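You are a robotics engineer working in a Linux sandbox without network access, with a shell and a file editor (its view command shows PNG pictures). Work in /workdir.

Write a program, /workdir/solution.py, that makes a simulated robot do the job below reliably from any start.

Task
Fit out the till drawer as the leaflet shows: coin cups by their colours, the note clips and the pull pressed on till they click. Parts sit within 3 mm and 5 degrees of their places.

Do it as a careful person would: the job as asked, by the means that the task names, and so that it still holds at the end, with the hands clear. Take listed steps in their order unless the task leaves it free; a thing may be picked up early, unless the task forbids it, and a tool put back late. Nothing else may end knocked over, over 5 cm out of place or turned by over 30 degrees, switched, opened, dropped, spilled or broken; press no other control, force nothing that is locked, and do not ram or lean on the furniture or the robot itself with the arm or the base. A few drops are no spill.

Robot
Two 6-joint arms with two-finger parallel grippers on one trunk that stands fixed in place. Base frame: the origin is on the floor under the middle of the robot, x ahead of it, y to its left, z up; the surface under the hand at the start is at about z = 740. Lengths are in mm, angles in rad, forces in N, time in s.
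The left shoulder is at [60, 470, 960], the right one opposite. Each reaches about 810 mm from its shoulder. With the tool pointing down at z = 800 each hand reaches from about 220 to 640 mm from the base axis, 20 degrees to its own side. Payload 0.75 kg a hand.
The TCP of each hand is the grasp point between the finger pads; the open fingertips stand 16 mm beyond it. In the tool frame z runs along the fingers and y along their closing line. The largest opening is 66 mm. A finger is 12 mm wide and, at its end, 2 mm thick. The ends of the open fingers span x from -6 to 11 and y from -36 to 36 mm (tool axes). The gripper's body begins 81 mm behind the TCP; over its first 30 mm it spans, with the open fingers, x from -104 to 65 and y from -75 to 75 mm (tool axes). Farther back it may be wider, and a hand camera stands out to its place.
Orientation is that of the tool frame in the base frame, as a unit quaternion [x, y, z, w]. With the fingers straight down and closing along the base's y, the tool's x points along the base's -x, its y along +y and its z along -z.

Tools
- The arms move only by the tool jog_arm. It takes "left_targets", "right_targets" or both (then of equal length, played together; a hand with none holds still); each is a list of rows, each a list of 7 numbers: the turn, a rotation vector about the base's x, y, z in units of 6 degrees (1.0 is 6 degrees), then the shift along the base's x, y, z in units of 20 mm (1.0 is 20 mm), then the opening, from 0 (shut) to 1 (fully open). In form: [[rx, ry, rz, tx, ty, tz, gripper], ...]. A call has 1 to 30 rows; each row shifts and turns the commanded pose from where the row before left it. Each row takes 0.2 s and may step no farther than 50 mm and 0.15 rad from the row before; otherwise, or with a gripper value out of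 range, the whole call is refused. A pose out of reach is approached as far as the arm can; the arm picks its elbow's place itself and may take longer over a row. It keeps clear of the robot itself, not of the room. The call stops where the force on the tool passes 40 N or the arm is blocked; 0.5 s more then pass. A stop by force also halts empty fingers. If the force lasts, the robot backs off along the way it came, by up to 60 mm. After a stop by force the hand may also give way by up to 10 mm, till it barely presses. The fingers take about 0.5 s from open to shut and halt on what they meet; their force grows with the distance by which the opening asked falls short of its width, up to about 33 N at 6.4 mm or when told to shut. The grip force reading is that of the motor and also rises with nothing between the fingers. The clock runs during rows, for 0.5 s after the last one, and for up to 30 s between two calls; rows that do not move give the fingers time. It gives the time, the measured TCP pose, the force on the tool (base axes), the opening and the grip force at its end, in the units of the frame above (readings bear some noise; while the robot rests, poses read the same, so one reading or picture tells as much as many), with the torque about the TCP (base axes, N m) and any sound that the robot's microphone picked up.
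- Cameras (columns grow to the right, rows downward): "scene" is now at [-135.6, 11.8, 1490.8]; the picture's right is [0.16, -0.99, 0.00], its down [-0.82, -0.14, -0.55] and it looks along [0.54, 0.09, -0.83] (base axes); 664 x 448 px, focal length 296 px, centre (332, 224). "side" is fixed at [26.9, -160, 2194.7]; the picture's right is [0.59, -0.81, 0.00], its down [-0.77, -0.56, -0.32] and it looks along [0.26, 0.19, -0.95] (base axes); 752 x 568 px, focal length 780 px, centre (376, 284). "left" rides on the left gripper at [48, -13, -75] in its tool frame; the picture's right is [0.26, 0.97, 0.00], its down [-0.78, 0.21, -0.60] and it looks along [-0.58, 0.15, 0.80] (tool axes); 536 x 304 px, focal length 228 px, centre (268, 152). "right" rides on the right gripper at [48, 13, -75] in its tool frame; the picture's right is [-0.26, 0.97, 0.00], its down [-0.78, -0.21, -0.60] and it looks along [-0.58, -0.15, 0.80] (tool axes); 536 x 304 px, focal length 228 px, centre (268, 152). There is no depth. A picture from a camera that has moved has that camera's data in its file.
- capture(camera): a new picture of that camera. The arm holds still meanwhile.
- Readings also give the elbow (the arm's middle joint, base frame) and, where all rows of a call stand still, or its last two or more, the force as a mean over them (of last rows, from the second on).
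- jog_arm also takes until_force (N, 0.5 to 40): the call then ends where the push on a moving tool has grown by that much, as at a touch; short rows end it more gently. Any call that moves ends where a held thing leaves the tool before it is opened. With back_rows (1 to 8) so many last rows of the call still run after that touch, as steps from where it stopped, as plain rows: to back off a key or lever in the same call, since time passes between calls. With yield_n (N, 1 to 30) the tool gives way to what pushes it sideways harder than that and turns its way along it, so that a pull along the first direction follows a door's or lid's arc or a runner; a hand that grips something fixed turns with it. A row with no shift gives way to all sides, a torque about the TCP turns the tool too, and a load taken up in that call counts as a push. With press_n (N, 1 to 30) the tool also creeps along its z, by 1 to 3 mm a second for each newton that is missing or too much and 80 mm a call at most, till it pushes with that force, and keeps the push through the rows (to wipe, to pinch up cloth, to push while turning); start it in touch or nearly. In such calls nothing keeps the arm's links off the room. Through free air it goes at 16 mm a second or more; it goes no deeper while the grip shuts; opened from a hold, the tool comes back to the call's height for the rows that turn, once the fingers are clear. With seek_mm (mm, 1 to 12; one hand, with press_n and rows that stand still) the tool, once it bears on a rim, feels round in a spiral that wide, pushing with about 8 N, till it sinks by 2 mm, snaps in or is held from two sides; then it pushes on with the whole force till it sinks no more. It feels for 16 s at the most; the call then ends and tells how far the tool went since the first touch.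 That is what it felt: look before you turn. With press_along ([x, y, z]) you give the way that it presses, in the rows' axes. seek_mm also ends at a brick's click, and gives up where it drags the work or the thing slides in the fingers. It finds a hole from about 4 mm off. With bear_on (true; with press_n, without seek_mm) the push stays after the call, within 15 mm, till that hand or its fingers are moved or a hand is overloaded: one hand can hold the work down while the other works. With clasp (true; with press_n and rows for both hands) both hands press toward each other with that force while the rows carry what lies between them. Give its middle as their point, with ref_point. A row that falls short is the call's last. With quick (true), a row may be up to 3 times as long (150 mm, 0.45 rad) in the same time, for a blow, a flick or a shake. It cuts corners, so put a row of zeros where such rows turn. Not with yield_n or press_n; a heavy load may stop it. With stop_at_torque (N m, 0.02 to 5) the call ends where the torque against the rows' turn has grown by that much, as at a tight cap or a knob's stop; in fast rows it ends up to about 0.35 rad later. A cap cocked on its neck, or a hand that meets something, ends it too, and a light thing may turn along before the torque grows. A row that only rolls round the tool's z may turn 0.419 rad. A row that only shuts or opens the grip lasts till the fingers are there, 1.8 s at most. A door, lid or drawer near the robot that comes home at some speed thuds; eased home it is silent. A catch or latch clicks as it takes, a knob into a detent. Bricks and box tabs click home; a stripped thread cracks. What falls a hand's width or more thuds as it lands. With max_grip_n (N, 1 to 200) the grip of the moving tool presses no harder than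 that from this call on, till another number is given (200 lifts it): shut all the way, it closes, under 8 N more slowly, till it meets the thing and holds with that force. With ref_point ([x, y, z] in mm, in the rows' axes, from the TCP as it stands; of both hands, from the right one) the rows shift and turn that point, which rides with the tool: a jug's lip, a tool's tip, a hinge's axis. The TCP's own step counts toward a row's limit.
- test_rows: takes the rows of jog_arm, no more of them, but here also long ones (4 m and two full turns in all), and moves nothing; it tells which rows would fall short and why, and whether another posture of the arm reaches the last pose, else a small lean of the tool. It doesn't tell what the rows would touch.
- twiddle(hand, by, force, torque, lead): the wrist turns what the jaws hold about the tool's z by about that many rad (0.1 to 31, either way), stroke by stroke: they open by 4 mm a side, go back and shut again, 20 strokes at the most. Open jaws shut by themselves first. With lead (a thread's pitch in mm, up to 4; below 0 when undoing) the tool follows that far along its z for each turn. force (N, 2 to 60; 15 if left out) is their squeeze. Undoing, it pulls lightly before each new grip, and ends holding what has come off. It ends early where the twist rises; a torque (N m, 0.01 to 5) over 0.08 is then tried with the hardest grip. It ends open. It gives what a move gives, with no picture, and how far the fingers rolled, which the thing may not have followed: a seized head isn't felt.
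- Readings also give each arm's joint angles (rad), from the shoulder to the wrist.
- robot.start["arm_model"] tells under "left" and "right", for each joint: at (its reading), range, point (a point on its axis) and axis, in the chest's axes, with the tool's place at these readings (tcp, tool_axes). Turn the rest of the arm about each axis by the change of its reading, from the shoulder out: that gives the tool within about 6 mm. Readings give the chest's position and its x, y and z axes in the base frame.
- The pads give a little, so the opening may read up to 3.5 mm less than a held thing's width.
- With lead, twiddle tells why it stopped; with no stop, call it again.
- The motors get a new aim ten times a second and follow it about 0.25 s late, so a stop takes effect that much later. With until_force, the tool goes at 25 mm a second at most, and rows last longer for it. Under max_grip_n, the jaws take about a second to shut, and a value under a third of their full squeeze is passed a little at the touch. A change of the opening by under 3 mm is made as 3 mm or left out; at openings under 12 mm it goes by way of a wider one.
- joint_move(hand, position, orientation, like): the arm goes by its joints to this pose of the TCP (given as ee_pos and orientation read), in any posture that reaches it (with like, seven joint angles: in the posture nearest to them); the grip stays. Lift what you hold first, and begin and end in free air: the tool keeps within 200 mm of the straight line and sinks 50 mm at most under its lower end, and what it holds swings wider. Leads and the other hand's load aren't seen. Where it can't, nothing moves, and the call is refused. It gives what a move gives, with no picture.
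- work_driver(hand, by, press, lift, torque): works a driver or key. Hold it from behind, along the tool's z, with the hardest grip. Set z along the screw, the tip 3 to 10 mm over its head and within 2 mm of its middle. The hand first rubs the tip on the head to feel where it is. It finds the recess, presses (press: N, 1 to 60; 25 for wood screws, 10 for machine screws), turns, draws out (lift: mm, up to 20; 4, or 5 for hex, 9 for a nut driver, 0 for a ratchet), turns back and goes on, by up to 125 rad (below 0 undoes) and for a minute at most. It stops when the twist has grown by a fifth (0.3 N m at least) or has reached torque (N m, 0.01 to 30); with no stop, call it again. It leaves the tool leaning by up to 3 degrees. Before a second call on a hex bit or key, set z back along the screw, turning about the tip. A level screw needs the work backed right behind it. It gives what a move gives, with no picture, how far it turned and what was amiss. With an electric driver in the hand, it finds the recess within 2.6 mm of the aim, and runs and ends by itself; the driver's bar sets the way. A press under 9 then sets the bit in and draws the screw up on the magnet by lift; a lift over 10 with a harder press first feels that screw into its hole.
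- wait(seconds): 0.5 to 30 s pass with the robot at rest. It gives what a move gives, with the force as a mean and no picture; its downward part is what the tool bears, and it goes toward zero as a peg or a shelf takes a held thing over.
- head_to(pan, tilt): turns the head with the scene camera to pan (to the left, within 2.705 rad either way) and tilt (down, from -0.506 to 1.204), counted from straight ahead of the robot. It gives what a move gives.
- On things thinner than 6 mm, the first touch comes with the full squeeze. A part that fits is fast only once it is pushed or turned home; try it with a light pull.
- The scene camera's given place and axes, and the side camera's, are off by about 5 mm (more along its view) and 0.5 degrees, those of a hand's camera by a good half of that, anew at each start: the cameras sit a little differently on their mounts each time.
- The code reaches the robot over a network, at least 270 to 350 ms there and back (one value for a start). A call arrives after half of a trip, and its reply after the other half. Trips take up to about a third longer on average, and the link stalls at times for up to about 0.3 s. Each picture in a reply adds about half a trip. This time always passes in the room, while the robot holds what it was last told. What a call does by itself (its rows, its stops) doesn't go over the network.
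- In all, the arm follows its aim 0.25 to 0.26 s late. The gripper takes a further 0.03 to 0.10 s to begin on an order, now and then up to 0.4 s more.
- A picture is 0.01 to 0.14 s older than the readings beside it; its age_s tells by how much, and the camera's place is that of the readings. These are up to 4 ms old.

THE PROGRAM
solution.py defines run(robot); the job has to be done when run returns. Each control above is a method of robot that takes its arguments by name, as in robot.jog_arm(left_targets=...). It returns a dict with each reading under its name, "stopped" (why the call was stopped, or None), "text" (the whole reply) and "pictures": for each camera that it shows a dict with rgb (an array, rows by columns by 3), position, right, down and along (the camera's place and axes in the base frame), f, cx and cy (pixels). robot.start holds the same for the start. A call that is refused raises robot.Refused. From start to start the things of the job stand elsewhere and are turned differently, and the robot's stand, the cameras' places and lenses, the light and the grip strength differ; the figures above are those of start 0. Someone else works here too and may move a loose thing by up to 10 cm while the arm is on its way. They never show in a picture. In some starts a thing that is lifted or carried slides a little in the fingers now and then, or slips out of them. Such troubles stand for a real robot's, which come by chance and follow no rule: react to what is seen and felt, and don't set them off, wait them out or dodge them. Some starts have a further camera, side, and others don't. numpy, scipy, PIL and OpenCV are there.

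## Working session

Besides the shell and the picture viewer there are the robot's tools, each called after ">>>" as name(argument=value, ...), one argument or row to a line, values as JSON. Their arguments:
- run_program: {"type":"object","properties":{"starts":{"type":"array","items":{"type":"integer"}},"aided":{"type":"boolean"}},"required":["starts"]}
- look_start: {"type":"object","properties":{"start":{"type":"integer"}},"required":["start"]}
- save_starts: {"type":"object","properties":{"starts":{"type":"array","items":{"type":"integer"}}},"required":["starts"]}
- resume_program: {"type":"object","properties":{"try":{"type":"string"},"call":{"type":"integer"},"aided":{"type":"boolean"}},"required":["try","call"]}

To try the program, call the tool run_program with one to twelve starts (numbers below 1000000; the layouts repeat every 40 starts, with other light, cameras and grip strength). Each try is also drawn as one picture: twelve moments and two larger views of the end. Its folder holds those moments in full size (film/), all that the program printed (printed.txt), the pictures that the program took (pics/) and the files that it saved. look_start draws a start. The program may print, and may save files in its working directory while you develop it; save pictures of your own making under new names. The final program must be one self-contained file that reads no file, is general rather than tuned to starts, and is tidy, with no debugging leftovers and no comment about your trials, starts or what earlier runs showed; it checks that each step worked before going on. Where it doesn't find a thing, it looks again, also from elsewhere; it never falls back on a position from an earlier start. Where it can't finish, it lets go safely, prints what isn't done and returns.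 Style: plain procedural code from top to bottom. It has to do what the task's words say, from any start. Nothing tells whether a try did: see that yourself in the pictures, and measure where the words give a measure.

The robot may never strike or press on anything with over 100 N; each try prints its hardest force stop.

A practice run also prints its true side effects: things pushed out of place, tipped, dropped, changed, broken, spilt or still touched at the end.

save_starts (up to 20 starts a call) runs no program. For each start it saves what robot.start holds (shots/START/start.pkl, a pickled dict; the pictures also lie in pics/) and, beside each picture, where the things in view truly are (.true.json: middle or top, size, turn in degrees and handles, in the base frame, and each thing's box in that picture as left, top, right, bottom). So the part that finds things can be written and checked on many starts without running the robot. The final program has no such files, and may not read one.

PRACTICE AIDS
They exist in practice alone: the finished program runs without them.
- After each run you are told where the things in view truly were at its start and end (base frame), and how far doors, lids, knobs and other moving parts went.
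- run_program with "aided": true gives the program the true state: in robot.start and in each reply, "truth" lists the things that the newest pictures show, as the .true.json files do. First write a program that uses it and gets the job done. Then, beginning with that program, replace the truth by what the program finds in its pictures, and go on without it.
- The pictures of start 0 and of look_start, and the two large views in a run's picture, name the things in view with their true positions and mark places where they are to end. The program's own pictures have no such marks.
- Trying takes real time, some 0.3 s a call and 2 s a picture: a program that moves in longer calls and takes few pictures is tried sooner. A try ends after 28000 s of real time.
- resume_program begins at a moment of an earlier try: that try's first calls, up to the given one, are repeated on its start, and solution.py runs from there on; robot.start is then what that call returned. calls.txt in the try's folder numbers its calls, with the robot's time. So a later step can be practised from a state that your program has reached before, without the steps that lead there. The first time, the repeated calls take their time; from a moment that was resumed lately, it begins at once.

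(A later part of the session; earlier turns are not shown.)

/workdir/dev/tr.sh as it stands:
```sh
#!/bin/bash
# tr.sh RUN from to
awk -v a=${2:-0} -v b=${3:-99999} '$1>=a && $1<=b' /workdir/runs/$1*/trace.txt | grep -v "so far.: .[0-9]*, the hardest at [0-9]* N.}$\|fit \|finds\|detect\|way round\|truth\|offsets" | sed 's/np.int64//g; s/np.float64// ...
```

```bash
cd /workdir/dev; ./tr.sh 056_start209 955 1100 170 | grep -v "fit .* box" | head -150; ls /workdir/runs/056_start209*/ | head -20; ls /workdir/runs/056_start209*/film
```

```text
957 1958 closed right note clip 20.0 18.9
959 1959 pressed 19.32 None
960 1959 height [-0.24  1.54 19.27] [ 0.91  2.31 20.84]
961 1962 direct [2.37]
961 1962 change 20.33 19.09
962 1964 MARK DROP [592. -27. 853.]
964 1968 TROUBLE a part slipped out of the fingers
970 1981   unconfirmed note clip False 0.25
974 1990   unconfirmed note clip False 0.17
976 1996   confirmed note clip 0.38
976 1996 pick cost 17.13 ['note clip', 'left'] [(113), 13]
984 2012 closed left note clip 16.4 15.5
985 2014 direct [inf]
985 2014 change 12.26 20.8
994 2032 closed right note clip 20.0 18.9
997 2041 direct [2.07]
997 2041 change 20.77 19.02
1002 2053 doubt 0.78
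1004 2059 doubt 0.52
1007 2062 aim [ 1.85  0.63 11.1 ] [ 2.23  0.72 11.27]
1010 2066 aim [-1.16 -0.32 14.38] [-0.54 -0.19 14.57]
1012 2070 aim [-1.32  0.49 12.92] [-1.11  0.56 13.  ]
1014 2073 aim [-1.98  0.24 13.3 ] [-1.95  0.44 13.73]
1016 2076 aim [-2.03  2.52 14.67] [-1.18  2.98 15.37]
1018 2079 aim [-2.31  1.57 15.1 ] [-1.97  2.02 16.18]
1020 2083 aim [-1.46  0.07 13.37] [-1.09  0.21 13.56]
1023 2098 pressed 5.0 [-7.5, -9.9, 5.4]
1025 2098 height [-1.28  0.73  4.21] [-0.44  1.28  5.23]
1029 2115 pressed 2.69 [0.6, 0.4, 2.3]
1031 2115 height [-0.74  0.3   0.93] [0.09 1.21 2.85]
1032 2120 pressed 2.26 [-10.6, -10.7, 12.8]
1034 2120 height [-1.12 -0.28 -1.39] [0.29 1.46 2.24]
1035 2124   reply jog_arm None {'heard': 'snap'}
1035 2124 pushed [-13.6, -12.6, 27.6]
1041 2133 RESULT note clip True True [-0.49 -0.32 -1.93] [-0.23  0.54 -0.07]
1041 2133 STEP 17 note clip cpu 84 real 4173
1041 2133 pick cost inf ['note clip', 'left'] [(0), 13]
1041 2133 TROUBLE no way to take a note clip and get it to its place
1045 2142 TROUBLE the note clip can be neither taken nor shifted
1055 2171   unconfirmed note clip False 0.06
1070 2202   unconfirmed note clip False 0.15
1072 2210   confirmed note clip 0.61
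1072 2210 pick cost 23.75 ['note clip', 'right'] [(310), 13]
1080 2223 TROUBLE the fingers met something on the way to the note clip
1080 2223 pick cost 27.8 ['note clip', 'right'] [(311), 13]
1084 2233 pick cost inf ['note clip', 'left'] [(0), 13]
1084 2233 TROUBLE no way to take a note clip and get it to its place
1086 2237 TROUBLE the note clip can be neither taken nor shifted
1092 2259   unconfirmed note clip False 0.13
calls.txt
ck_1041.pkl
ck_1041_2132.7.t
ck_1364.pkl
ck_1364_2935.9.t
ck_190.pkl
ck_190_393.8.t
ck_223.pkl
ck_223_456.6.t
ck_281.pkl
ck_281_580.4.t
ck_330.pkl
ck_330_678.7.t
ck_372.pkl
ck_372_762.2.t
ck_460.pkl
ck_460_919.0.t
ck_495.pkl
ck_495_990.3.t
ck_526.pkl
00_0s.png
01_104s.png
02_228s.png
03_502s.png
04_779s.png
05_1191s.png
06_1637s.png
07_2076s.png
08_2494s.png
09_2746s.png
10_2805s.png
11_2940s.png
```

```bash
cd /workdir/dev; ls /workdir/runs/056_start209*/v | sort -n | awk -F. '$1>960 && $1<1100' | tr '\n' ' '; python3 ov.py 056_start209 3 1 966 970 976 1041 1043 1072 1075 1077 1082
```

```text
966.png 968.png 970.png 972.png 974.png 976.png 979.png 981.png 987.png 989.png 991.png 1000.png 1002.png 1004.png 1006.png 1007.png 1009.png 1010.png 1012.png 1014.png 1016.png 1018.png 1020.png 1024.png 1025.png 1030.png 1031.png 1033.png 1034.png 1041.png 1045.png 1048.png 1050.png 1053.png 1055.png 1057.png 1059.png 1061.png 1063.png 1065.png 1067.png 1070.png 1072.png 1074.png 1076.png 1082.png 1084.png 1086.png 1088.png 1090.png 1092.png 1095.png 1097.png 1099.png Traceback (most recent call last):
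  File "/workdir/dev/ov.py", line 20, in <module>
    raw=a.endswith('r'); a=a.rstrip('r').split(':'); v=loadview(run,int(a[0])); pic=picture(v)
                                                       ~~~~~~~~^^^^^^^^^^^^^^^
  File "/workdir/dev/ov.py", line 15, in loadview
    v=[v for v in loadall(f'/workdir/runs/{run}/views.pkl') if v['call']==call][-1]; v['rgb']=cv2.imread(f'/workdir/runs/{run}/v/{call}.png')[...,::-1]; return v
      ~~~~~~~~~~~~~~~~~~~~~~~~~~~~~~~~~~~~~~~~~~~~~~~~~~~~~~~~~~~~~~~~~~~~~~~~~^^^^
IndexError: list index out of range
```

```bash
cd /workdir/dev; python3 ov.py 056_start209 3 1 970 976 979 1045 1072 1074 1076 1082 1086
```

```text
(no output)
```

View /workdir/v/m.png

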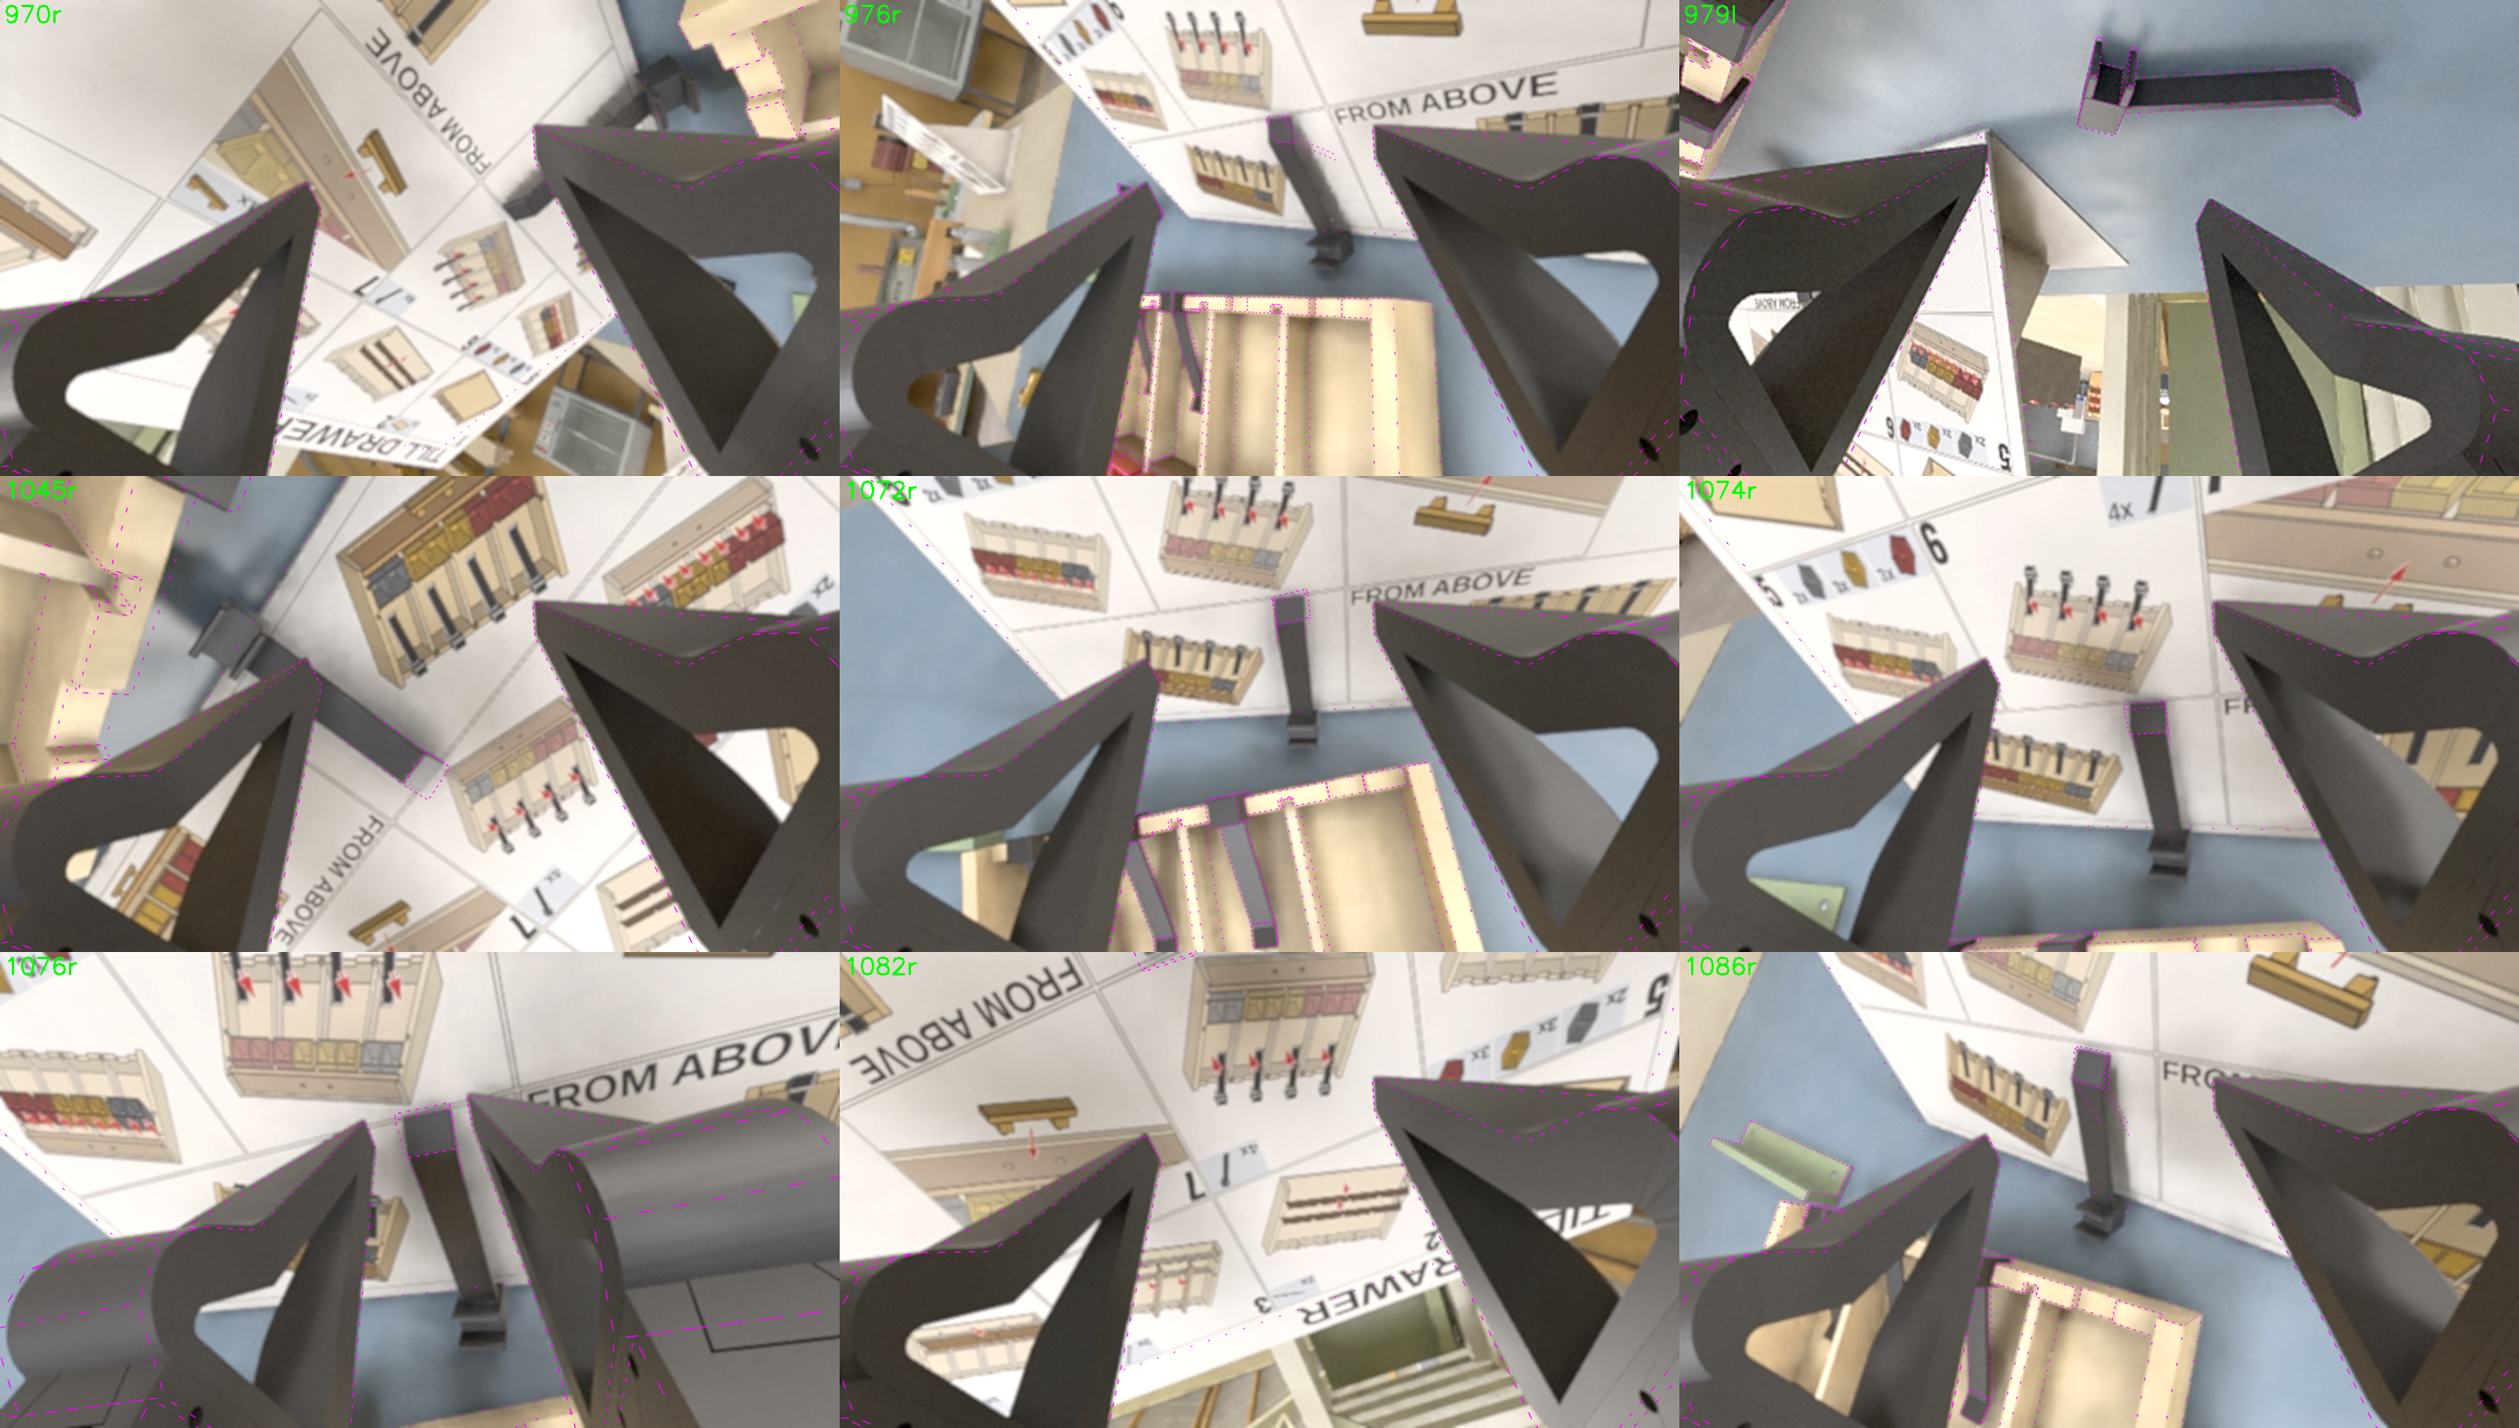

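```bash
cd /workdir; cat src/07_find.py; cat src/04_shapes.py; cat dev/t98.py
```

```text
# ---------------------------------------------------------------- finding things whose place is not known

# Brightness, red over green and green over blue, as logarithms counted from the table's.
TONES = dict(table=[(-.7, .7), (-.4, .09), (-.4, .09)], birch=[(-.6, 1.1), (.13, .34), (.19, .52)],
             oak=[(-.9, .7), (.3, .52), (.4, .9)], walnut=[(-2, .25), (.21, .65), (.18, .7)],
             red=[(-2.6, .4), (.6, 2.2), (-.1, .8)], yellow=[(-1.8, .7), (.2, .75), (.65, 3)],
             brass=[(-1.8, 1.1), (.12, .7), (.4, 3)], grey=[(-1.7, .5), (.045, .2), (.01, .17)],
             black=[(-3, -.15), (.02, .32), (-.03, .32)], green=[(-1.2, .6), (-.16, .1), (.2, .7)],
             white=[(.15, 1.2), (.03, .22), (.02, .24)])
WOOD_TOPS = dict(birch=(.65, .18, .23), walnut=(.02, .3, .27), oak=(.4, .33, .44))
RELIEF_MIDDLE = np.array([950, 950])


def on_level(pic, C, pixels, height):
    """Where the rays through the pixels of a camera at frame C come down to a height."""
    rays = rays_through(pic, pixels) @ C[:3, :3].T
    return C[:3, 3] + rays * ((height - C[Z, 3]) / np.minimum(rays[:, Z], -1e-6))[:, None]


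def pixel_grid(pic, step):
    return np.mgrid[:pic.size[1]:step, :pic.size[0]:step][::-1].reshape(2, -1).T


def covered(pic, bodies):
    mask = np.zeros(pic.rgb.shape[:2], 'u1')
    if bodies:
        for outline in stage(pic, bodies, np.zeros(3)).pixels:
            cv2.fillConvexPoly(mask, cv2.convexHull(np.clip(outline, -9000, 9000).round().astype('i4')), 1)
    return mask > 0


def colour_map(camera, colour):
    """How well each pixel suits a colour, from 0 to 1. The table's top serves to balance the white."""
    pic = camera.pic
    if not pic.maps:
        tone, pixels = np.log(cv2.GaussianBlur(pic.rgb, None, .6) + 6) @ MIX.T, pixel_grid(pic, 4)
        spots = on_level(pic, pose(camera), pixels, TABLE)
        free = ~covered(pic, bodies_in_view(camera))[pixels[:, 1], pixels[:, 0]]
        pixels = pixels[free & (np.abs(spots[:, :2] - [520, 0]) < [190, 520]).all(1)]
        if len(pixels) > 150 or not hasattr(camera, 'table_tone'):
            tones = tone[pixels[:, 1], pixels[:, 0]] if len(pixels) else tone[0]
            warmth = tones[:, 1:].sum(1)
            camera.table_tone = np.median(tones[warmth < np.percentile(warmth, 15) + .2], 0)
        fingers = [(finger.shape, inv(pose(camera)) @ pose(finger)) for arm in world.arms for finger in arm.fingers]
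        pic.maps.update(tone=tone - camera.table_tone, open=1 - cv2.dilate(covered(pic, fingers).astype('f4'), np.ones((9, 9))))
    if colour not in pic.maps:
        low, high = np.array(TONES[colour], 'f4').T
        within = np.minimum(pic.maps['tone'] - low, high - pic.maps['tone']) / np.array([.3, .05, .06], 'f4')
        pic.maps[colour] = np.clip(within.min(2) + .5, .55 * (colour == 'birch') * (pic.rgb.min(2) > 235), 1).astype('f4') * pic.maps['open']
    return pic.maps[colour]


def outline_table(camera):
    """Keeps the lines that bound the table's top."""
    suits = cv2.morphologyEx((cv2.medianBlur(colour_map(camera, 'table'), 3) > .5).astype('u1'), cv2.MORPH_OPEN, np.ones((5, 5)))
    _, labels, stats, _ = cv2.connectedComponentsWithStats(suits)
    pixels = np.argwhere(suits & (stats[labels, cv2.CC_STAT_AREA] > stats[1:, cv2.CC_STAT_AREA].max() / 8))[:, ::-1]
    spots = on_level(camera.pic, pose(camera), pixels, TABLE)[:, :2]
    world.table = ConvexHull(spots[spots[:, X] > PLATFORM + 45]).equations


def over_table(points):
    """How far inside the table's outline each point is."""
    return -(points[..., :2] @ world.table[:, :2].T + world.table[:, 2]).max(-1)


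def resting(shape, turn=np.eye(4), height=0):
    """The frame, over the table's top, of a shape that is turned so and rests at that height."""
    return shift(z=height - apply(turn, shape.corners)[..., Z].min()) @ turn @ shift(*-shape.middle * [1, 1, 0])


def standing_at(spots):
    """Frames from rows of (x, y, yaw), on the box's floor where that is under them, else on the table."""
    M = spin(Z, spots[:, 2])
    M[:, :2, 3], M[:, Z, 3] = spots[:, :2], TABLE
    if known(world.box):
        M[:, Z, 3] += FLOOR * in_box(M[:, :3, 3])
    return M


def in_box(points):
    return within(apply(inv(pose(world.box)), points)[..., :2], world.box.shape.low[:2], world.box.shape.high[:2])


def relief():
    """The heights of what is known to lie on the table, in cells of a millimetre."""
    heights = np.full(2 * RELIEF_MIDDLE[::-1], TABLE, 'f4')
    pieces = [corners for shape, M in bodies_on_table() for corners in apply(M, shape.corners)]
    for corners in sorted(pieces, key=lambda corners: corners[:, Z].max()):
        if corners[:, Z].max() < TABLE + 90:
            cv2.fillConvexPoly(heights, cv2.convexHull((corners[:, :2] + RELIEF_MIDDLE).round().astype('i4')), corners[:, Z].max())
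    return cv2.erode(heights, np.ones((3, 3)))


def let_down(shape, rests, spots, ground):
    """Frames from rows of (x, y, yaw, two tilts). The shape lies on the ground, tilted only where that brings it lower."""
    level = spin(Z, spots[:, 2])
    level[:, :2, 3], level[:, Z, 3] = spots[:, :2], TABLE
    if ground is None:
        return level @ rests
    tilts = spots[:, 3:].T.clip(-.75, .75)
    frames = np.vstack([level @ rests, level @ spin(X, tilts[0]) @ spin(Y, tilts[1]) @ rests])
    points = apply(frames, shape.points[::len(shape.points) // 120])
    frames[:, Z, 3] += (sample(ground, points[..., :2] + RELIEF_MIDDLE) - points[..., Z]).max(1)
    level, tilted = np.split(frames, 2)
    return np.where(apply(tilted - level, shape.middle[None])[..., Z:] < -.5, tilted, level)


def scatter(camera, kind, rests, pixels, rate, ground):
    """Frames at which a thing rests in one of the given ways, drawn over the pixels and bred for a good rating."""
    shape, count, levels = kind.shape, 9000, [0] if ground is None else [0, 0, 10, 30, 50]
    ways, yaws = rng.integers(len(rests), size=count), rng.uniform(*kind.yaws, count)
    anchors = apply(spin(Z, yaws) @ rests[ways], rng.choice(shape.points, (count, 1)))[:, 0]
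    under = on_level(camera.pic, pose(camera), rng.choice(pixels, count), TABLE + rng.choice(levels, count) + anchors[:, Z])
    spots = np.c_[(under - anchors)[:, :2], yaws, rng.normal(size=(count, 2)) * .3]
    scores = rate(let_down(shape, rests[ways], spots, ground))
    for keep, size in [(300, .25), (210, .15), (150, .08), (120, .04), (120, .02)]:
        best = np.argsort(-scores)[:keep]
        tries = spots[best, None] + rng.normal(size=(len(best), 16, 5)) * size * np.array([shape.radius, shape.radius, 1.3, 1.3, 1])
        tries[:, 0], ways = spots[best], ways[best]
        rated = rate(let_down(shape, rests[np.repeat(ways, 16)], tries.reshape(-1, 5), ground)).reshape(-1, 16)
        spots, scores = tries[np.arange(len(best)), rated.argmax(1)], rated.max(1)
    return let_down(shape, rests[ways], spots, ground)


def clues(camera, colour):
    """Two layers over the picture: how well the colour suits and how strong an edge is, where no known thing accounts for them.
    Also the pixels that are worth trying."""
    pic, suits = camera.pic, colour_map(camera, colour)
    hidden, lines = np.zeros(suits.shape, bool), np.zeros(suits.shape, 'u1')
    for shape, M in bodies_in_view(camera):
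        mask = covered(pic, [(shape, M)])
        if shape is world.box.shape and world.begun:
            for pixel in project(pic, apply(M, shape.points)).clip(-9000, 9000).astype(int).tolist():
                cv2.circle(lines, pixel, 3, 1, -1)
        elif all(shape is not fixture.shape for fixture in world.fixtures):
            lines |= mask
        if mask.any() and all(shape is not fixture.shape for fixture in world.fixtures) and (suits[mask].mean() > .3 or not world.begun):
            hidden |= mask
    slopes = np.hypot(*(norm(cv2.Sobel(pic.tone, -1, a, 1 - a), axis=2) for a in (0, 1)))
    layers = np.dstack([np.where(hidden, .3, suits), np.where(lines, .2, np.minimum(slopes / 1.2, 1))]).astype('f4')
    layers[[0, -1]] = layers[:, [0, -1]] = .2
    pixels = np.argwhere((suits > .6) & (~hidden | (layers[..., 1] > .4)))[:, ::-1]
    return layers, pixels[over_table(on_level(pic, pose(camera), pixels, TABLE + 15)) > -world.overhang]


def suggest(camera, kind):
    """Frames at which a thing of this kind, resting or in its holder, covers a patch of its colour; the best first."""
    pic, C, shape = camera.pic, pose(camera), kind.shape
    layers, pixels = clues(camera, shape.colour)
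    if len(pixels) < 12:
        return []
    pick = rng.permutation(len(shape.points))[:70]
    points, farther = shape.points[pick], kind.probing * rng.random((len(pick), 1)) ** 2 * shape.outward[pick]
    probes = np.vstack([shape.inner[pick] - farther, points + (2 + 2.5 * (C[Z, 3] - TABLE) / pic.f) * shape.outward[pick] + farther, points])

    def rate(frames):
        inner, outer, edge = np.split(sample(layers, project(pic, apply(inv(C) @ frames, probes))), 3, 1)
        return inner[..., 0].mean(1) - .7 * outer[..., 0].mean(1) + .6 * edge[..., 1].mean(1) - .3 * (over_table(frames[:, :3, 3]) < 10)

    def distinct(frames):
        found = []
        for M in frames[np.argsort(-rate(frames))]:
            if len(found) < 10 and over_table(apply(M, shape.middle)) > 10 - world.overhang:
                if all(norm(apply(M, points) - apply(better, points), axis=1).mean() > .2 * shape.radius for better in found):
                    found.append(M)
        return found

    rests, ground = np.array(kind.rests + kind.landings if world.begun else kind.rests[:kind.usual]), relief() if may_be_perched(kind) else None
    found = distinct(scatter(camera, kind, rests, pixels, rate, ground)) if len(rests) else []
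    for holder in world.fixtures:
        if holder.name == kind.holder and known(holder):
            found += distinct(pose(holder) @ kind.homes)
    if world.begun and known(world.box):
        found += [goal_of(place) for place in world.places if place.kind is kind and place.part is None]
    return found


def may_be_perched(kind):
    """Once the work has begun, a part may have fallen onto other things."""
    return world.begun and any(place.kind is kind for place in world.places)


def free_play(kind, M):
    """The spread of a loose thing that seems to lie at frame M."""
    level = any((np.abs(M[Z] - rest[Z] - [0, 0, 0, TABLE]) < [.05, .05, .05, 2.5]).all() for rest in kind.rests + kind.landings)
    return kind.leeway if level or not may_be_perched(kind) else spread_of(5, 5)


def other_wood(camera, shape, M, index):
    """Whether the upper face, next to the given edge points of a wooden shape at frame M, looks like another wood."""
    rise = shape.outward[index] @ M[Z, :3]
    upper = index[rise > .4]
    if shape.colour not in WOOD_TOPS or len(upper) < 6:
        return False
    points = shape.points[upper] - 2.8 * unit(shape.outward[upper] - np.outer(rise[rise > .4], M[Z, :3]))
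    tone = np.median(sample(camera.pic.maps['tone'], project(camera.pic, apply(inv(pose(camera)) @ M, points))), 0)
    return shape.colour != min(WOOD_TOPS, key=lambda wood: norm((tone - WOOD_TOPS[wood]) * [1, 3, 3]))


def judge(camera, thing, M):
    """Fits the thing from frame M on. Gives how sure it is that the thing is there, and the fitted frame."""
    turn = np.kron(np.eye(2), M[:3, :3].T)
    fit = match(camera, thing, M, turn @ free_play(thing.kind, M) @ turn.T)
    if fit is None:
        return 0, M
    M = M @ frame_of(fit.twist)
    inner = project(camera.pic, apply(inv(pose(camera)) @ M, thing.shape.inner)[fit.edges.index])
    suits = sample(colour_map(camera, thing.shape.colour), inner).mean()
    suits -= .5 * (thing is not world.box and other_wood(camera, thing.shape, M, fit.edges.index))
    return (fit.score + .5 * (fit.weakest - fit.score + .05)) * min(1, .3 + suits) * fit.count / (fit.count + 8), M


def judge_all(camera, thing):
    """Judges each suggested frame. Fits that are not good are begun anew, shifted along the thing's length."""
    finds = sorted((judge(camera, thing, M) for M in suggest(camera, thing.kind)), key=lambda find: -find[0])
    for k in 3 * list(range(len(finds)))[:3]:
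        if .15 < finds[k][0] < .6:
            finds[k] = max(finds[k], judge(camera, thing, finds[k][1] @ shift(rng.normal() * thing.shape.radius / 4)), key=lambda find: find[0])
    return finds
# ---------------------------------------------------------------- the shapes of the things and of the robot

TABLE, FLOOR, PLATFORM, PLATFORM_TOP = 740., 8., 160., 835.
FRONT_SLOT, LONG_SLOTS, SHORT_SLOTS, NOTCHES = -105., (-81., -25.), (-72., 0., 72.), (-108., -36., 36., 108.)
RIM = np.array([(-152., -116, 0), (152, -116, 0), (152, 116, 0), (-152, 116, 0)])


def post(a, b, low, high, ease_a, ease_b):
    """The outline of what stands between two slots, with a bevel on each side that is eased."""
    return [(a, low), (b, low), *([(b, high - 1.8), (b - 1.3, high)] if ease_b else [(b, high)]),
            *([(a + 1.3, high), (a, high - 1.8)] if ease_a else [(a, high)])]


def box_shape():
    """Origin under the middle, x along the long dividers, y toward the back wall."""
    pieces = [block(-152, 152, -116, 116, 0, 7.7)]
    for s in (-1, 1):
        pieces.append(block(s * 146.4, s * 152, -116, 116, 7.7, 54))
        for n, (a, b) in enumerate(spans(-116, 116, [(FRONT_SLOT, 12.5)] + [(y, 6.4) for y in LONG_SLOTS])):
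            pieces.append(prism(post(a, b, 7.7, 54, n > 0, n < 3), X, s * 141, s * 146.4))
    notches, slots = [(x, 21.2) for x in NOTCHES], [(x, 6.4) for x in SHORT_SLOTS]
    pieces.append(block(-141, 141, 111.5, 116, 7.7, 36))
    pieces += [block(a, b, 111.5, 116, 36, 42) for a, b in spans(-141, 141, notches)]
    pieces += [block(a, b, 106, 111.5, 7.7, 36) for a, b in spans(-141, 141, slots)]
    pieces += [prism(post(a, b, 36, 42, n in (2, 4, 6), n in (1, 3, 5)), Y, 106, 111.5)
               for n, (a, b) in enumerate(spans(-141, 141, notches + slots))]
    return solid(pieces, 'birch', 3)


def divider_shape(length, notches, side, colour):
    """Origin in the middle; the notches are in the upper (side 1) or the lower half (-1)."""
    teeth = [prism(post(a, b, 0, 13, n > 0, n < len(notches)), Y, -3, 3) * [1, 1, side]
             for n, (a, b) in enumerate(spans(-length / 2, length / 2, [(x, 6.6) for x in notches]))]
    return solid([block(-length / 2, length / 2, -3, 3, -13 * side, 0)] + teeth, colour)


def front_shape():
    """Origin in the middle; the holes face -y."""
    return solid([block(-145, 145, -6, 6, -23, 23)], 'oak', holes=[prism(octagon(x, 0, 4), Y, -6.1, -5) for x in (-24, 24)])


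def cup_shape(colour):
    """Origin in the middle."""
    return solid([block(-16, 16, -24.5, 24.5, -20, -17)] + [block(13 * s, 16 * s, -24.5, 24.5, -17, 20) for s in (-1, 1)]
                 + [block(-13, 13, 21.5 * s, 24.5 * s, -17, 20) for s in (-1, 1)], colour)


def clip_shape():
    """Origin between the jaws' roots; the tongue points to -y."""
    bends = [(-8.2, 3.3), (-77, -25.4), (-89.3, -21.8)]
    tongue = [prism([(y, z + t) for y, z in bends[k:k + 2] for t in (-1.45, 1.45)], X, -8.1, 8.1) for k in (0, 1)]
    return solid([block(-10, 10, -8.2, 8.2, 0, 16.5)] + [block(-10, 10, 5.4 * s, 8.2 * s, -10.5, 0) for s in (-1, 1)] + tongue, 'black')


def pull_shape():
    """The pegs point to +y; the posts end at y = 7."""
    bar = [(-10 + y * a, z * b) for y, z in [(5, 6), (3, 7.8)] for a in (-1, 1) for b in (-1, 1)]
    return solid([prism(bar, X, -38, 38)] + [block(x - 6, x + 6, -5, 7, -6, 6) for x in (-24, 24)]
                 + [prism(octagon(x, 0, 2.8), Y, 7, 15) for x in (-24, 24)], 'brass')


def rail_shape():
    return solid([block(-107, 107, -4.6, 4.6, 0, 27.3), block(-107, 107, 4.6, 34, 0, 4.3)], 'green')


def rack_shape():
    return solid([block(52 * s, 72 * s, -118, 118, 0, 14) for s in (-1, 1)]
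                 + [block(-52, 52, 98 * s, 118 * s, 0, 3.7) for s in (-1, 1)], 'green')


def leaflet_shape():
    return solid([prism([(0, 0), (2, 0), (167, 254), (165, 254)], X, -213, 213)], 'white')


def taper(*sections):
    return np.array([(x, y, z) for z, x0, x1, y0, y1 in sections for x in (x0, x1) for y in (y0, y1)], float)


def finger_shape(side):
    """In the tool frame, with the hand shut."""
    root = prism([(-22.4, -39.7), (18.8, -39.7), (26.5, -47), (29, -52), (27, -58), (19, -63), (-19, -63), (-25, -55)], Y, 5.6, 23)
    pieces = [taper((16, -2.3, 7.6, 0, 1), (-39.7, -22.4, 18.8, 5.6, 25.2)), root, block(-19, 19, 7, 25, -81, -63)]
    return solid([piece * [1, side, 1] for piece in pieces], 'black', 2.2)


def hand_shape(side):
    return solid([block(-24, 24, -75, 75, -112, -81), block(-30, 30, -32, 32, -215, -112),
                  block(24, 65, -15 * side - 12, -15 * side + 12, -95, -73),
                  prism([(-24, -100), (-66, -100), (-92, -88), (-106, -118), (-70, -140), (-24, -140)], Y, -23, 23)], 'black', 7)
from ck import *
from ov import loadall
import lib
lib.dev_note=lib.dev_fit=lib.dev_done=lambda *a: None
run='055_start192'; d='/workdir/runs/'+run
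V={v['call']:v for v in loadall(d+'/views.pkl')}
for call in (701,701,703,703,710,710,712):
    load(run,685)
    for k in world.kinds.values(): k.draws=2
    v=V[call]; v['rgb']=cv2.imread(f'{d}/v/{call}.png')[...,::-1]
    arm=[a for a in world.arms if a.name==v['cam']][0]; cam=arm.camera
    cam.pic=picture(v)
    for a,M in ((arm,v['C']@inv(cam.M)),(other(arm),parking(other(arm)))): a.q=backward(a.side,M)-a.offset-a.slack; imagine(a)
    ys=[p for p in loose_parts() if p.name=='yellow cup']
    gone=min(ys,key=lambda p:norm(pose(p)[:2,3]-[371,237])); lose(gone)
    box=dict(v['bodies'])['box']; world.box.M=box
    follow(cam,world.box)
    for p in loose_parts(): follow(cam,p)
    f=detect(cam,[gone]); pl=world.places[9]
    print(call,[ (pose(p)[:3,3].round(), p.leads.round(), round(height(p,pl),1), np.abs(miss(p,pl)).max().round(1), round(judge(cam,p,pose(p))[0],2)) for p in f])
```

```bash
cd /workdir; cat src/08_reach.py; sed -n 60,112p src/03_solid.py
```

```text
# ---------------------------------------------------------------- room and reach

HAND_CORNERS = np.array([(x, s * y, z) for s in (-1, 1) for xs, y, z in [
    ((-3, 8), 34, 16), ((-12, 13), 46, -5), ((-16, 16), 52, -18), ((-22, 22), 58, -32), ((-26, 65), 22, -71),
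    ((-24, 24), 75, -81), ((-92,), 23, -88), ((-106,), 23, -118), ((-30, 30), 32, -215)] for x in xs])


def cheapest(costs, count):
    """The indices of up to so many finite costs, the lowest first."""
    return np.argsort(costs)[:min(count, (costs < np.inf).sum())]


def limbs(arm):
    frames = joint_frames(arm.side, backward(arm.side, arm.M))
    return [(world.upper_arm, frames[1]), (world.forearm, frames[2])]


def arm_of(node):
    return node if node is None or node.side else arm_of(node.parent)


def other(arm):
    return world.arms[arm is world.arms[0]]


def bodies_on_table(*but):
    return [(node.shape, pose(node)) for node in world.nodes
            if node.shape is not None and known(node) and arm_of(node) is None and all(node is not b for b in but)]


def bodies_of(arm):
    """The arm with its fingers and what it holds; also shifted to where it is about to go."""
    bodies = limbs(arm) + [(node.shape, pose(node)) for node in world.nodes if node.shape is not None and arm_of(node) is arm]
    return bodies + [(shape, shift(*step) @ M) for step in arm.sweep for shape, M in bodies]


def within(points, low, high):
    return ((points > low) & (points < high)).all(-1)


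def room_around(points, bodies, most, level=TABLE):
    """How much room each point has from the table's top and the bodies, up to a limit."""
    flat = points.reshape(-1, 3)
    heights = flat[:, Z].copy()
    room = np.minimum(heights - level, most)
    for shape, M in bodies:
        near = np.flatnonzero(heights < apply(M, shape.corners)[..., Z].max() + most)
        local = apply(inv(M), flat[near])
        close = within(local, shape.low - most, shape.high + most)
        near, local = near[close], local[close]
        for corners, planes in zip(shape.corners, shape.planes) if len(near) else ():
            close = within(local, corners.min(0) - most, corners.max(0) + most)
            room[near[close]] = np.minimum(room[near[close]], distance(planes[None], local[close]))
    return room.reshape(points.shape[:-1])


def hand_room(arm, frames, openings, bodies, most=10, level=TABLE):
    """The room that the hand has at each tool frame. Its body is kept farther off than its fingers."""
    rooms = []
    for k in range(0, len(frames), 60):
        half = np.broadcast_to(openings, len(frames))[k:k + 60, None, None] / 2
        points = apply(frames[k:k + 60], arm.skin + half * arm.spreads)
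        rooms.append((room_around(points, bodies, most + arm.margins.max(), level) - arm.margins).min(1))
    return np.concatenate(rooms) if rooms else np.zeros(0)


def platform_room(arm, q):
    """The robot keeps a hand, which it takes to be wide open, off its platform. The room that is left at these readings."""
    points = apply(forward(arm.side, q.T), HAND_CORNERS)
    return np.maximum(points[..., X] - PLATFORM - 20, points[..., Z] - PLATFORM_TOP).min(-1)


def strain(arm, frames):
    """How awkward each tool frame is for the arm; infinite where it is out of reach."""
    q = backward(arm.side, frames) - arm.offset
    reach = norm(frames[..., :3, 3] - WRIST_TO_TCP * frames[..., :3, Z] - shoulder(arm.side), axis=-1)
    spare = np.minimum(q - JOINT_LOW, JOINT_HIGH - q).min(-1)
    cost = (np.maximum(reach - 545, 0) / 25) ** 2 + (np.maximum(.25 - spare, 0) / .18) ** 2 + 4 * (1 + frames[..., Z, Z])
    able, room = (spare > 0) & (reach < 591), np.zeros(reach.shape)
    room[able] = platform_room(arm, q[able])
    return np.where(room > 4, cost + .05 * q[..., 5] ** 2 + (np.maximum(16 - room, 0) / 7) ** 2, np.inf)


def descent_strain(arm, frames):
    return np.maximum(strain(arm, frames), strain(arm, shift(z=HOVER) @ frames) - 1)


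def stance_cost(arm, frames, openings, bodies):
    """The cost of coming down on each tool frame and standing there with the fingers that far apart."""
    cost = descent_strain(arm, frames)
    cost[frames[:, Z, Z] > -.45] = np.inf
    able = np.flatnonzero(cost < np.inf)
    room = hand_room(arm, frames[able], np.broadcast_to(openings, len(frames))[able], bodies, 5)
    cost[able] += np.where(room > .3, (np.maximum(4 - room, 0) / 2) ** 2, np.inf)
    return cost


def arm_room(arm, path, most=25, bodies=None):
    """The room that the whole arm and what it holds have at each row of joint angles."""
    frames = joint_frames(arm.side, path.T)
    bodies = bodies or bodies_on_table() + bodies_of(other(arm))
    room = hand_room(arm, frames[-1], max(arm.opening, arm.width), bodies, most)
    room = np.minimum(room, 2 * platform_room(arm, path - arm.offset) - 6)
    carried = [(frames[1], world.upper_arm.skin), (frames[2], world.forearm.skin)]
    if arm.held:
        carried.append((frames[-1] @ arm.held.M, arm.held.shape.skin))
    points = np.concatenate([apply(M, skin) for M, skin in carried], 1)
    return np.minimum(room, room_around(points, bodies, most).min(1))


def imagine(arm, M=None):
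    """Lets the arm stand at a tool frame for the sake of planning, or puts it back where it is."""
    arm.M = forward(arm.side, arm.q + arm.offset + arm.slack) if M is None else M


def openness(planes, corners, plane):
    """The share of the light that reaches a face past the pieces close to it."""
    corners = corners[np.abs(corners @ plane[:3] + plane[3]) < 1e-5]
    spots = rng.dirichlet(np.full(len(corners), .6), 60) @ corners + .05 * plane[:3]
    spots = spots[distance(planes, spots) > 0]
    if len(spots) == 0:
        return 1.
    spots, rays, n = np.resize(spots, (60, 3)), unit(unit(rng.normal(size=(60, 3))) + plane[:3]), len(planes)
    depth = enter(np.tile(planes, (60, 1, 1)), np.repeat(spots, n, 0), np.repeat(rays, n, 0))[0]
    return np.mean(depth.reshape(60, n).min(1) > 15)


def skin(pieces, step):
    """Points all over the pieces' surface, about a step apart."""
    points = list(pieces) + [[pieces[k][i] + t * (pieces[k][j] - pieces[k][i]) for k, i, j, t in edge_samples(pieces, step / 3)]]
    for corners in pieces:
        for a, b, c in corners[ConvexHull(corners).simplices]:
            points.append(rng.dirichlet(np.ones(3), int(2 * norm(np.cross(b - a, c - a)) / step ** 2)) @ [a, b, c])
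    points = np.vstack(points)
    return points[np.unique((points / step).round(), axis=0, return_index=True)[1]]


def solid(pieces, colour, step=2.5, holes=()):
    """A shape: its pieces, points on its real edges, and the shade of its faces. Holes are drawn as dark patches."""
    colours = [colour] * len(pieces) + ['hole'] * len(holes)
    pieces = [*pieces, *holes]
    corners = np.array([np.resize(c, (MOST_CORNERS, 3)) for c in pieces])
    planes = np.array([np.resize(faces(c), (MOST_FACES, 4)) for c in pieces])
    rows = edge_samples(pieces, step)
    a, b = (np.array([pieces[row[0]][row[n]] for row in rows]) for n in (1, 2))
    points, tangents = a + (b - a) * np.array([row[3:] for row in rows]), unit(b - a)
    u = unit(np.cross(tangents, [.3, .5, .81]))
    ring = np.array([np.cos(t) * u + np.sin(t) * np.cross(tangents, u) for t in np.arange(.7, 360, 10) * DEG])
    inside = np.array([distance(planes, points + .05 * way) < 0 for way in ring])
    real = (np.abs(inside.sum(0) - 18) > 1) & (inside.sum(0) < 35)
    light = [np.resize([openness(planes, c, face) for face in faces(c)], MOST_FACES) for c in pieces]
    middles = np.array([pieces[row[0]].mean(0) for row in rows])
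    inner = points + rng.uniform(.15, .8, (len(rows), 1)) * (middles - points)
    low, high = corners.min((0, 1)), corners.max((0, 1))
    return Record(corners=corners, planes=planes, points=points[real], tangents=tangents[real], colour=colour,
                  outward=-unit((ring * inside[..., None]).sum(0))[real], inner=inner[real], low=low, high=high,
                  middle=(low + high) / 2, radius=norm(high - low) / 2, skin=skin(pieces, 2.4 * step),
                  tint=(.35 + .65 * np.array(light))[..., None] * np.array([COLOURS[c] for c in colours])[:, None])


def joined(shape, more, offset):
    """The shape together with another one that is shifted by an offset and lies within its bounds."""
    added = dict(corners=more.corners + offset, points=more.points + offset, inner=more.inner + offset,
                 planes=more.planes - (more.planes[..., :3] @ offset)[..., None] * [0, 0, 0, 1],
                 tangents=more.tangents, outward=more.outward, tint=more.tint)
    return Record(**{**vars(shape), **{key: np.concatenate([vars(shape)[key], rows]) for key, rows in added.items()}})
```

```bash
cd /workdir; cat runs/05[0-6]*/trace.txt | awk '$3=="closed"{w=$(NF-1); d=$NF-w; n=$5" "(NF>7?$6:""); sub(/red|yellow|grey/,"",n); k=n" "w; b=sprintf("%.1f", int((d+10)*2)/2-10); c[k"|"b]++} END{for(k in c) print k, c[k]}' | sort -t'|' -k1,1 -k2,2n | awk -F'|' '{a[$1]=a[$1]" ["$2"]"} END{for(k in a) print k":"a[k]}' | sort; cd dev; python3 st.py 056_start203 11 | cut -c1-1500
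```

```text
 cup 32: [-1.0 1] [-0.5 12] [0.0 2] [2.0 1] [2.5 7]
 cup 49: [-49.0 1] [-12.0 3] [-11.5 4] [-11.0 1] [-10.5 5] [-10.0 10] [-8.5 1] [-1.0 711] [-0.5 57] [0.0 2] [0.5 1] [4.5 1]
front  12.0: [-1.0 82] [-0.5 5]
front  46.0: [-0.5 1]
long divider 26.0: [-1.5 1] [-1.0 1]
long divider 6.0: [-1.5 15] [-1.0 145]
note clip 16.2: [-1.5 14]
note clip 16.4: [-16.0 1] [-1.5 41] [-1.0 313] [-0.5 9] [0.0 4] [1.0 2] [1.5 1] [2.0 1] [2.5 2] [3.0 2]
note clip 2.7: [-1.0 106] [-0.5 3]
note clip 20.0: [-20.0 1] [-1.5 81] [-1.0 10] [-0.5 1]
note clip 27.0: [-1.5 1]
pull  10.0: [-1.0 138]
pull  12.0: [-1.0 9]
short divider 6.0: [-1.5 19] [-1.0 238]
203 11 @612 L49 a3 [637]!a part slipped out of the! c R32=34.5 [654]!the fingers did not close on! R32=34.5 R32=34.5 [674]!the fingers did not close on! NUDGE [ 65. -38. 0.] 61.85 [689]!the box is not where it! c R32=34.5 [706]!the fingers did not close on! R32=34.5 R32=34.5 [725]!the fingers did not close on! NUDGE [ 6. -43. 0.] 59.28 [735]!a hand cannot reach that far! [740]!the box is not where it! u u u c R32=34.5 [773]!the fingers did not close on! R32=34.3 R49 a2 32/33 18/19 3/3 R(-0/1)
```

```bash
cd /workdir/dev; cat ck.py; cat sub.py; python3 ov.py 056_start203 3 1 $(ls /workdir/runs/056_start203/v | sort -n | awk -F. '$1>637 && $1<657{print $1}' | tail -6 | tr '\n' ' ')
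```

```text
from lib import *
def load(run, call=None):
    d=glob.glob('/workdir/runs/'+run+'*')[0]
    calls=sorted(int(f.split('ck_')[1][:-4]) for f in glob.glob(d+'/ck_*.pkl'))
    call=calls[0] if call is None else max(c for c in calls if c<=call)
    _,_,w=pickle.load(open('%s/ck_%d.pkl'%(d,call),'rb')); vars(world).update(vars(w)); return call
KINDS={}
def renew():
    """new kinds and places on a loaded checkpoint"""
    if not KINDS:
        KINDS.update(make_kinds())
        for name in {part.name for part in world.parts}: study(KINDS[name])
    for name,kind in KINDS.items(): vars(world.kinds[name]).update(vars(kind))
    for n in [world.box]+world.parts: n.shape=n.kind.shape
    for old,new in zip(world.places,list_places()):
        part,done=old.part,getattr(old,'done',False); vars(old).update(vars(new)); old.part,old.done=part,done
def steps_of(run):
    d=glob.glob('/workdir/runs/'+run+'*')[0]
    return {int(l.split()[3]):int(l.split()[0]) for l in open(d+'/trace.txt') if ' STEP ' in l}
def sub(p,a,b):
    import glob; p=glob.glob('/workdir/src/%02d_*.py'%p)[0] if isinstance(p,int) else p
    s=open(p).read(); assert s.count(a)==1,(p,s.count(a),a); open(p,'w').write(s.replace(a,b))
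def swap(p,start,end,new):
    import glob; p=glob.glob('/workdir/src/%02d_*.py'%p)[0]
    s=open(p).read(); i=s.index(start); j=s.index(end,i+1) if end else len(s); open(p,'w').write(s[:i]+new+s[j:])
```

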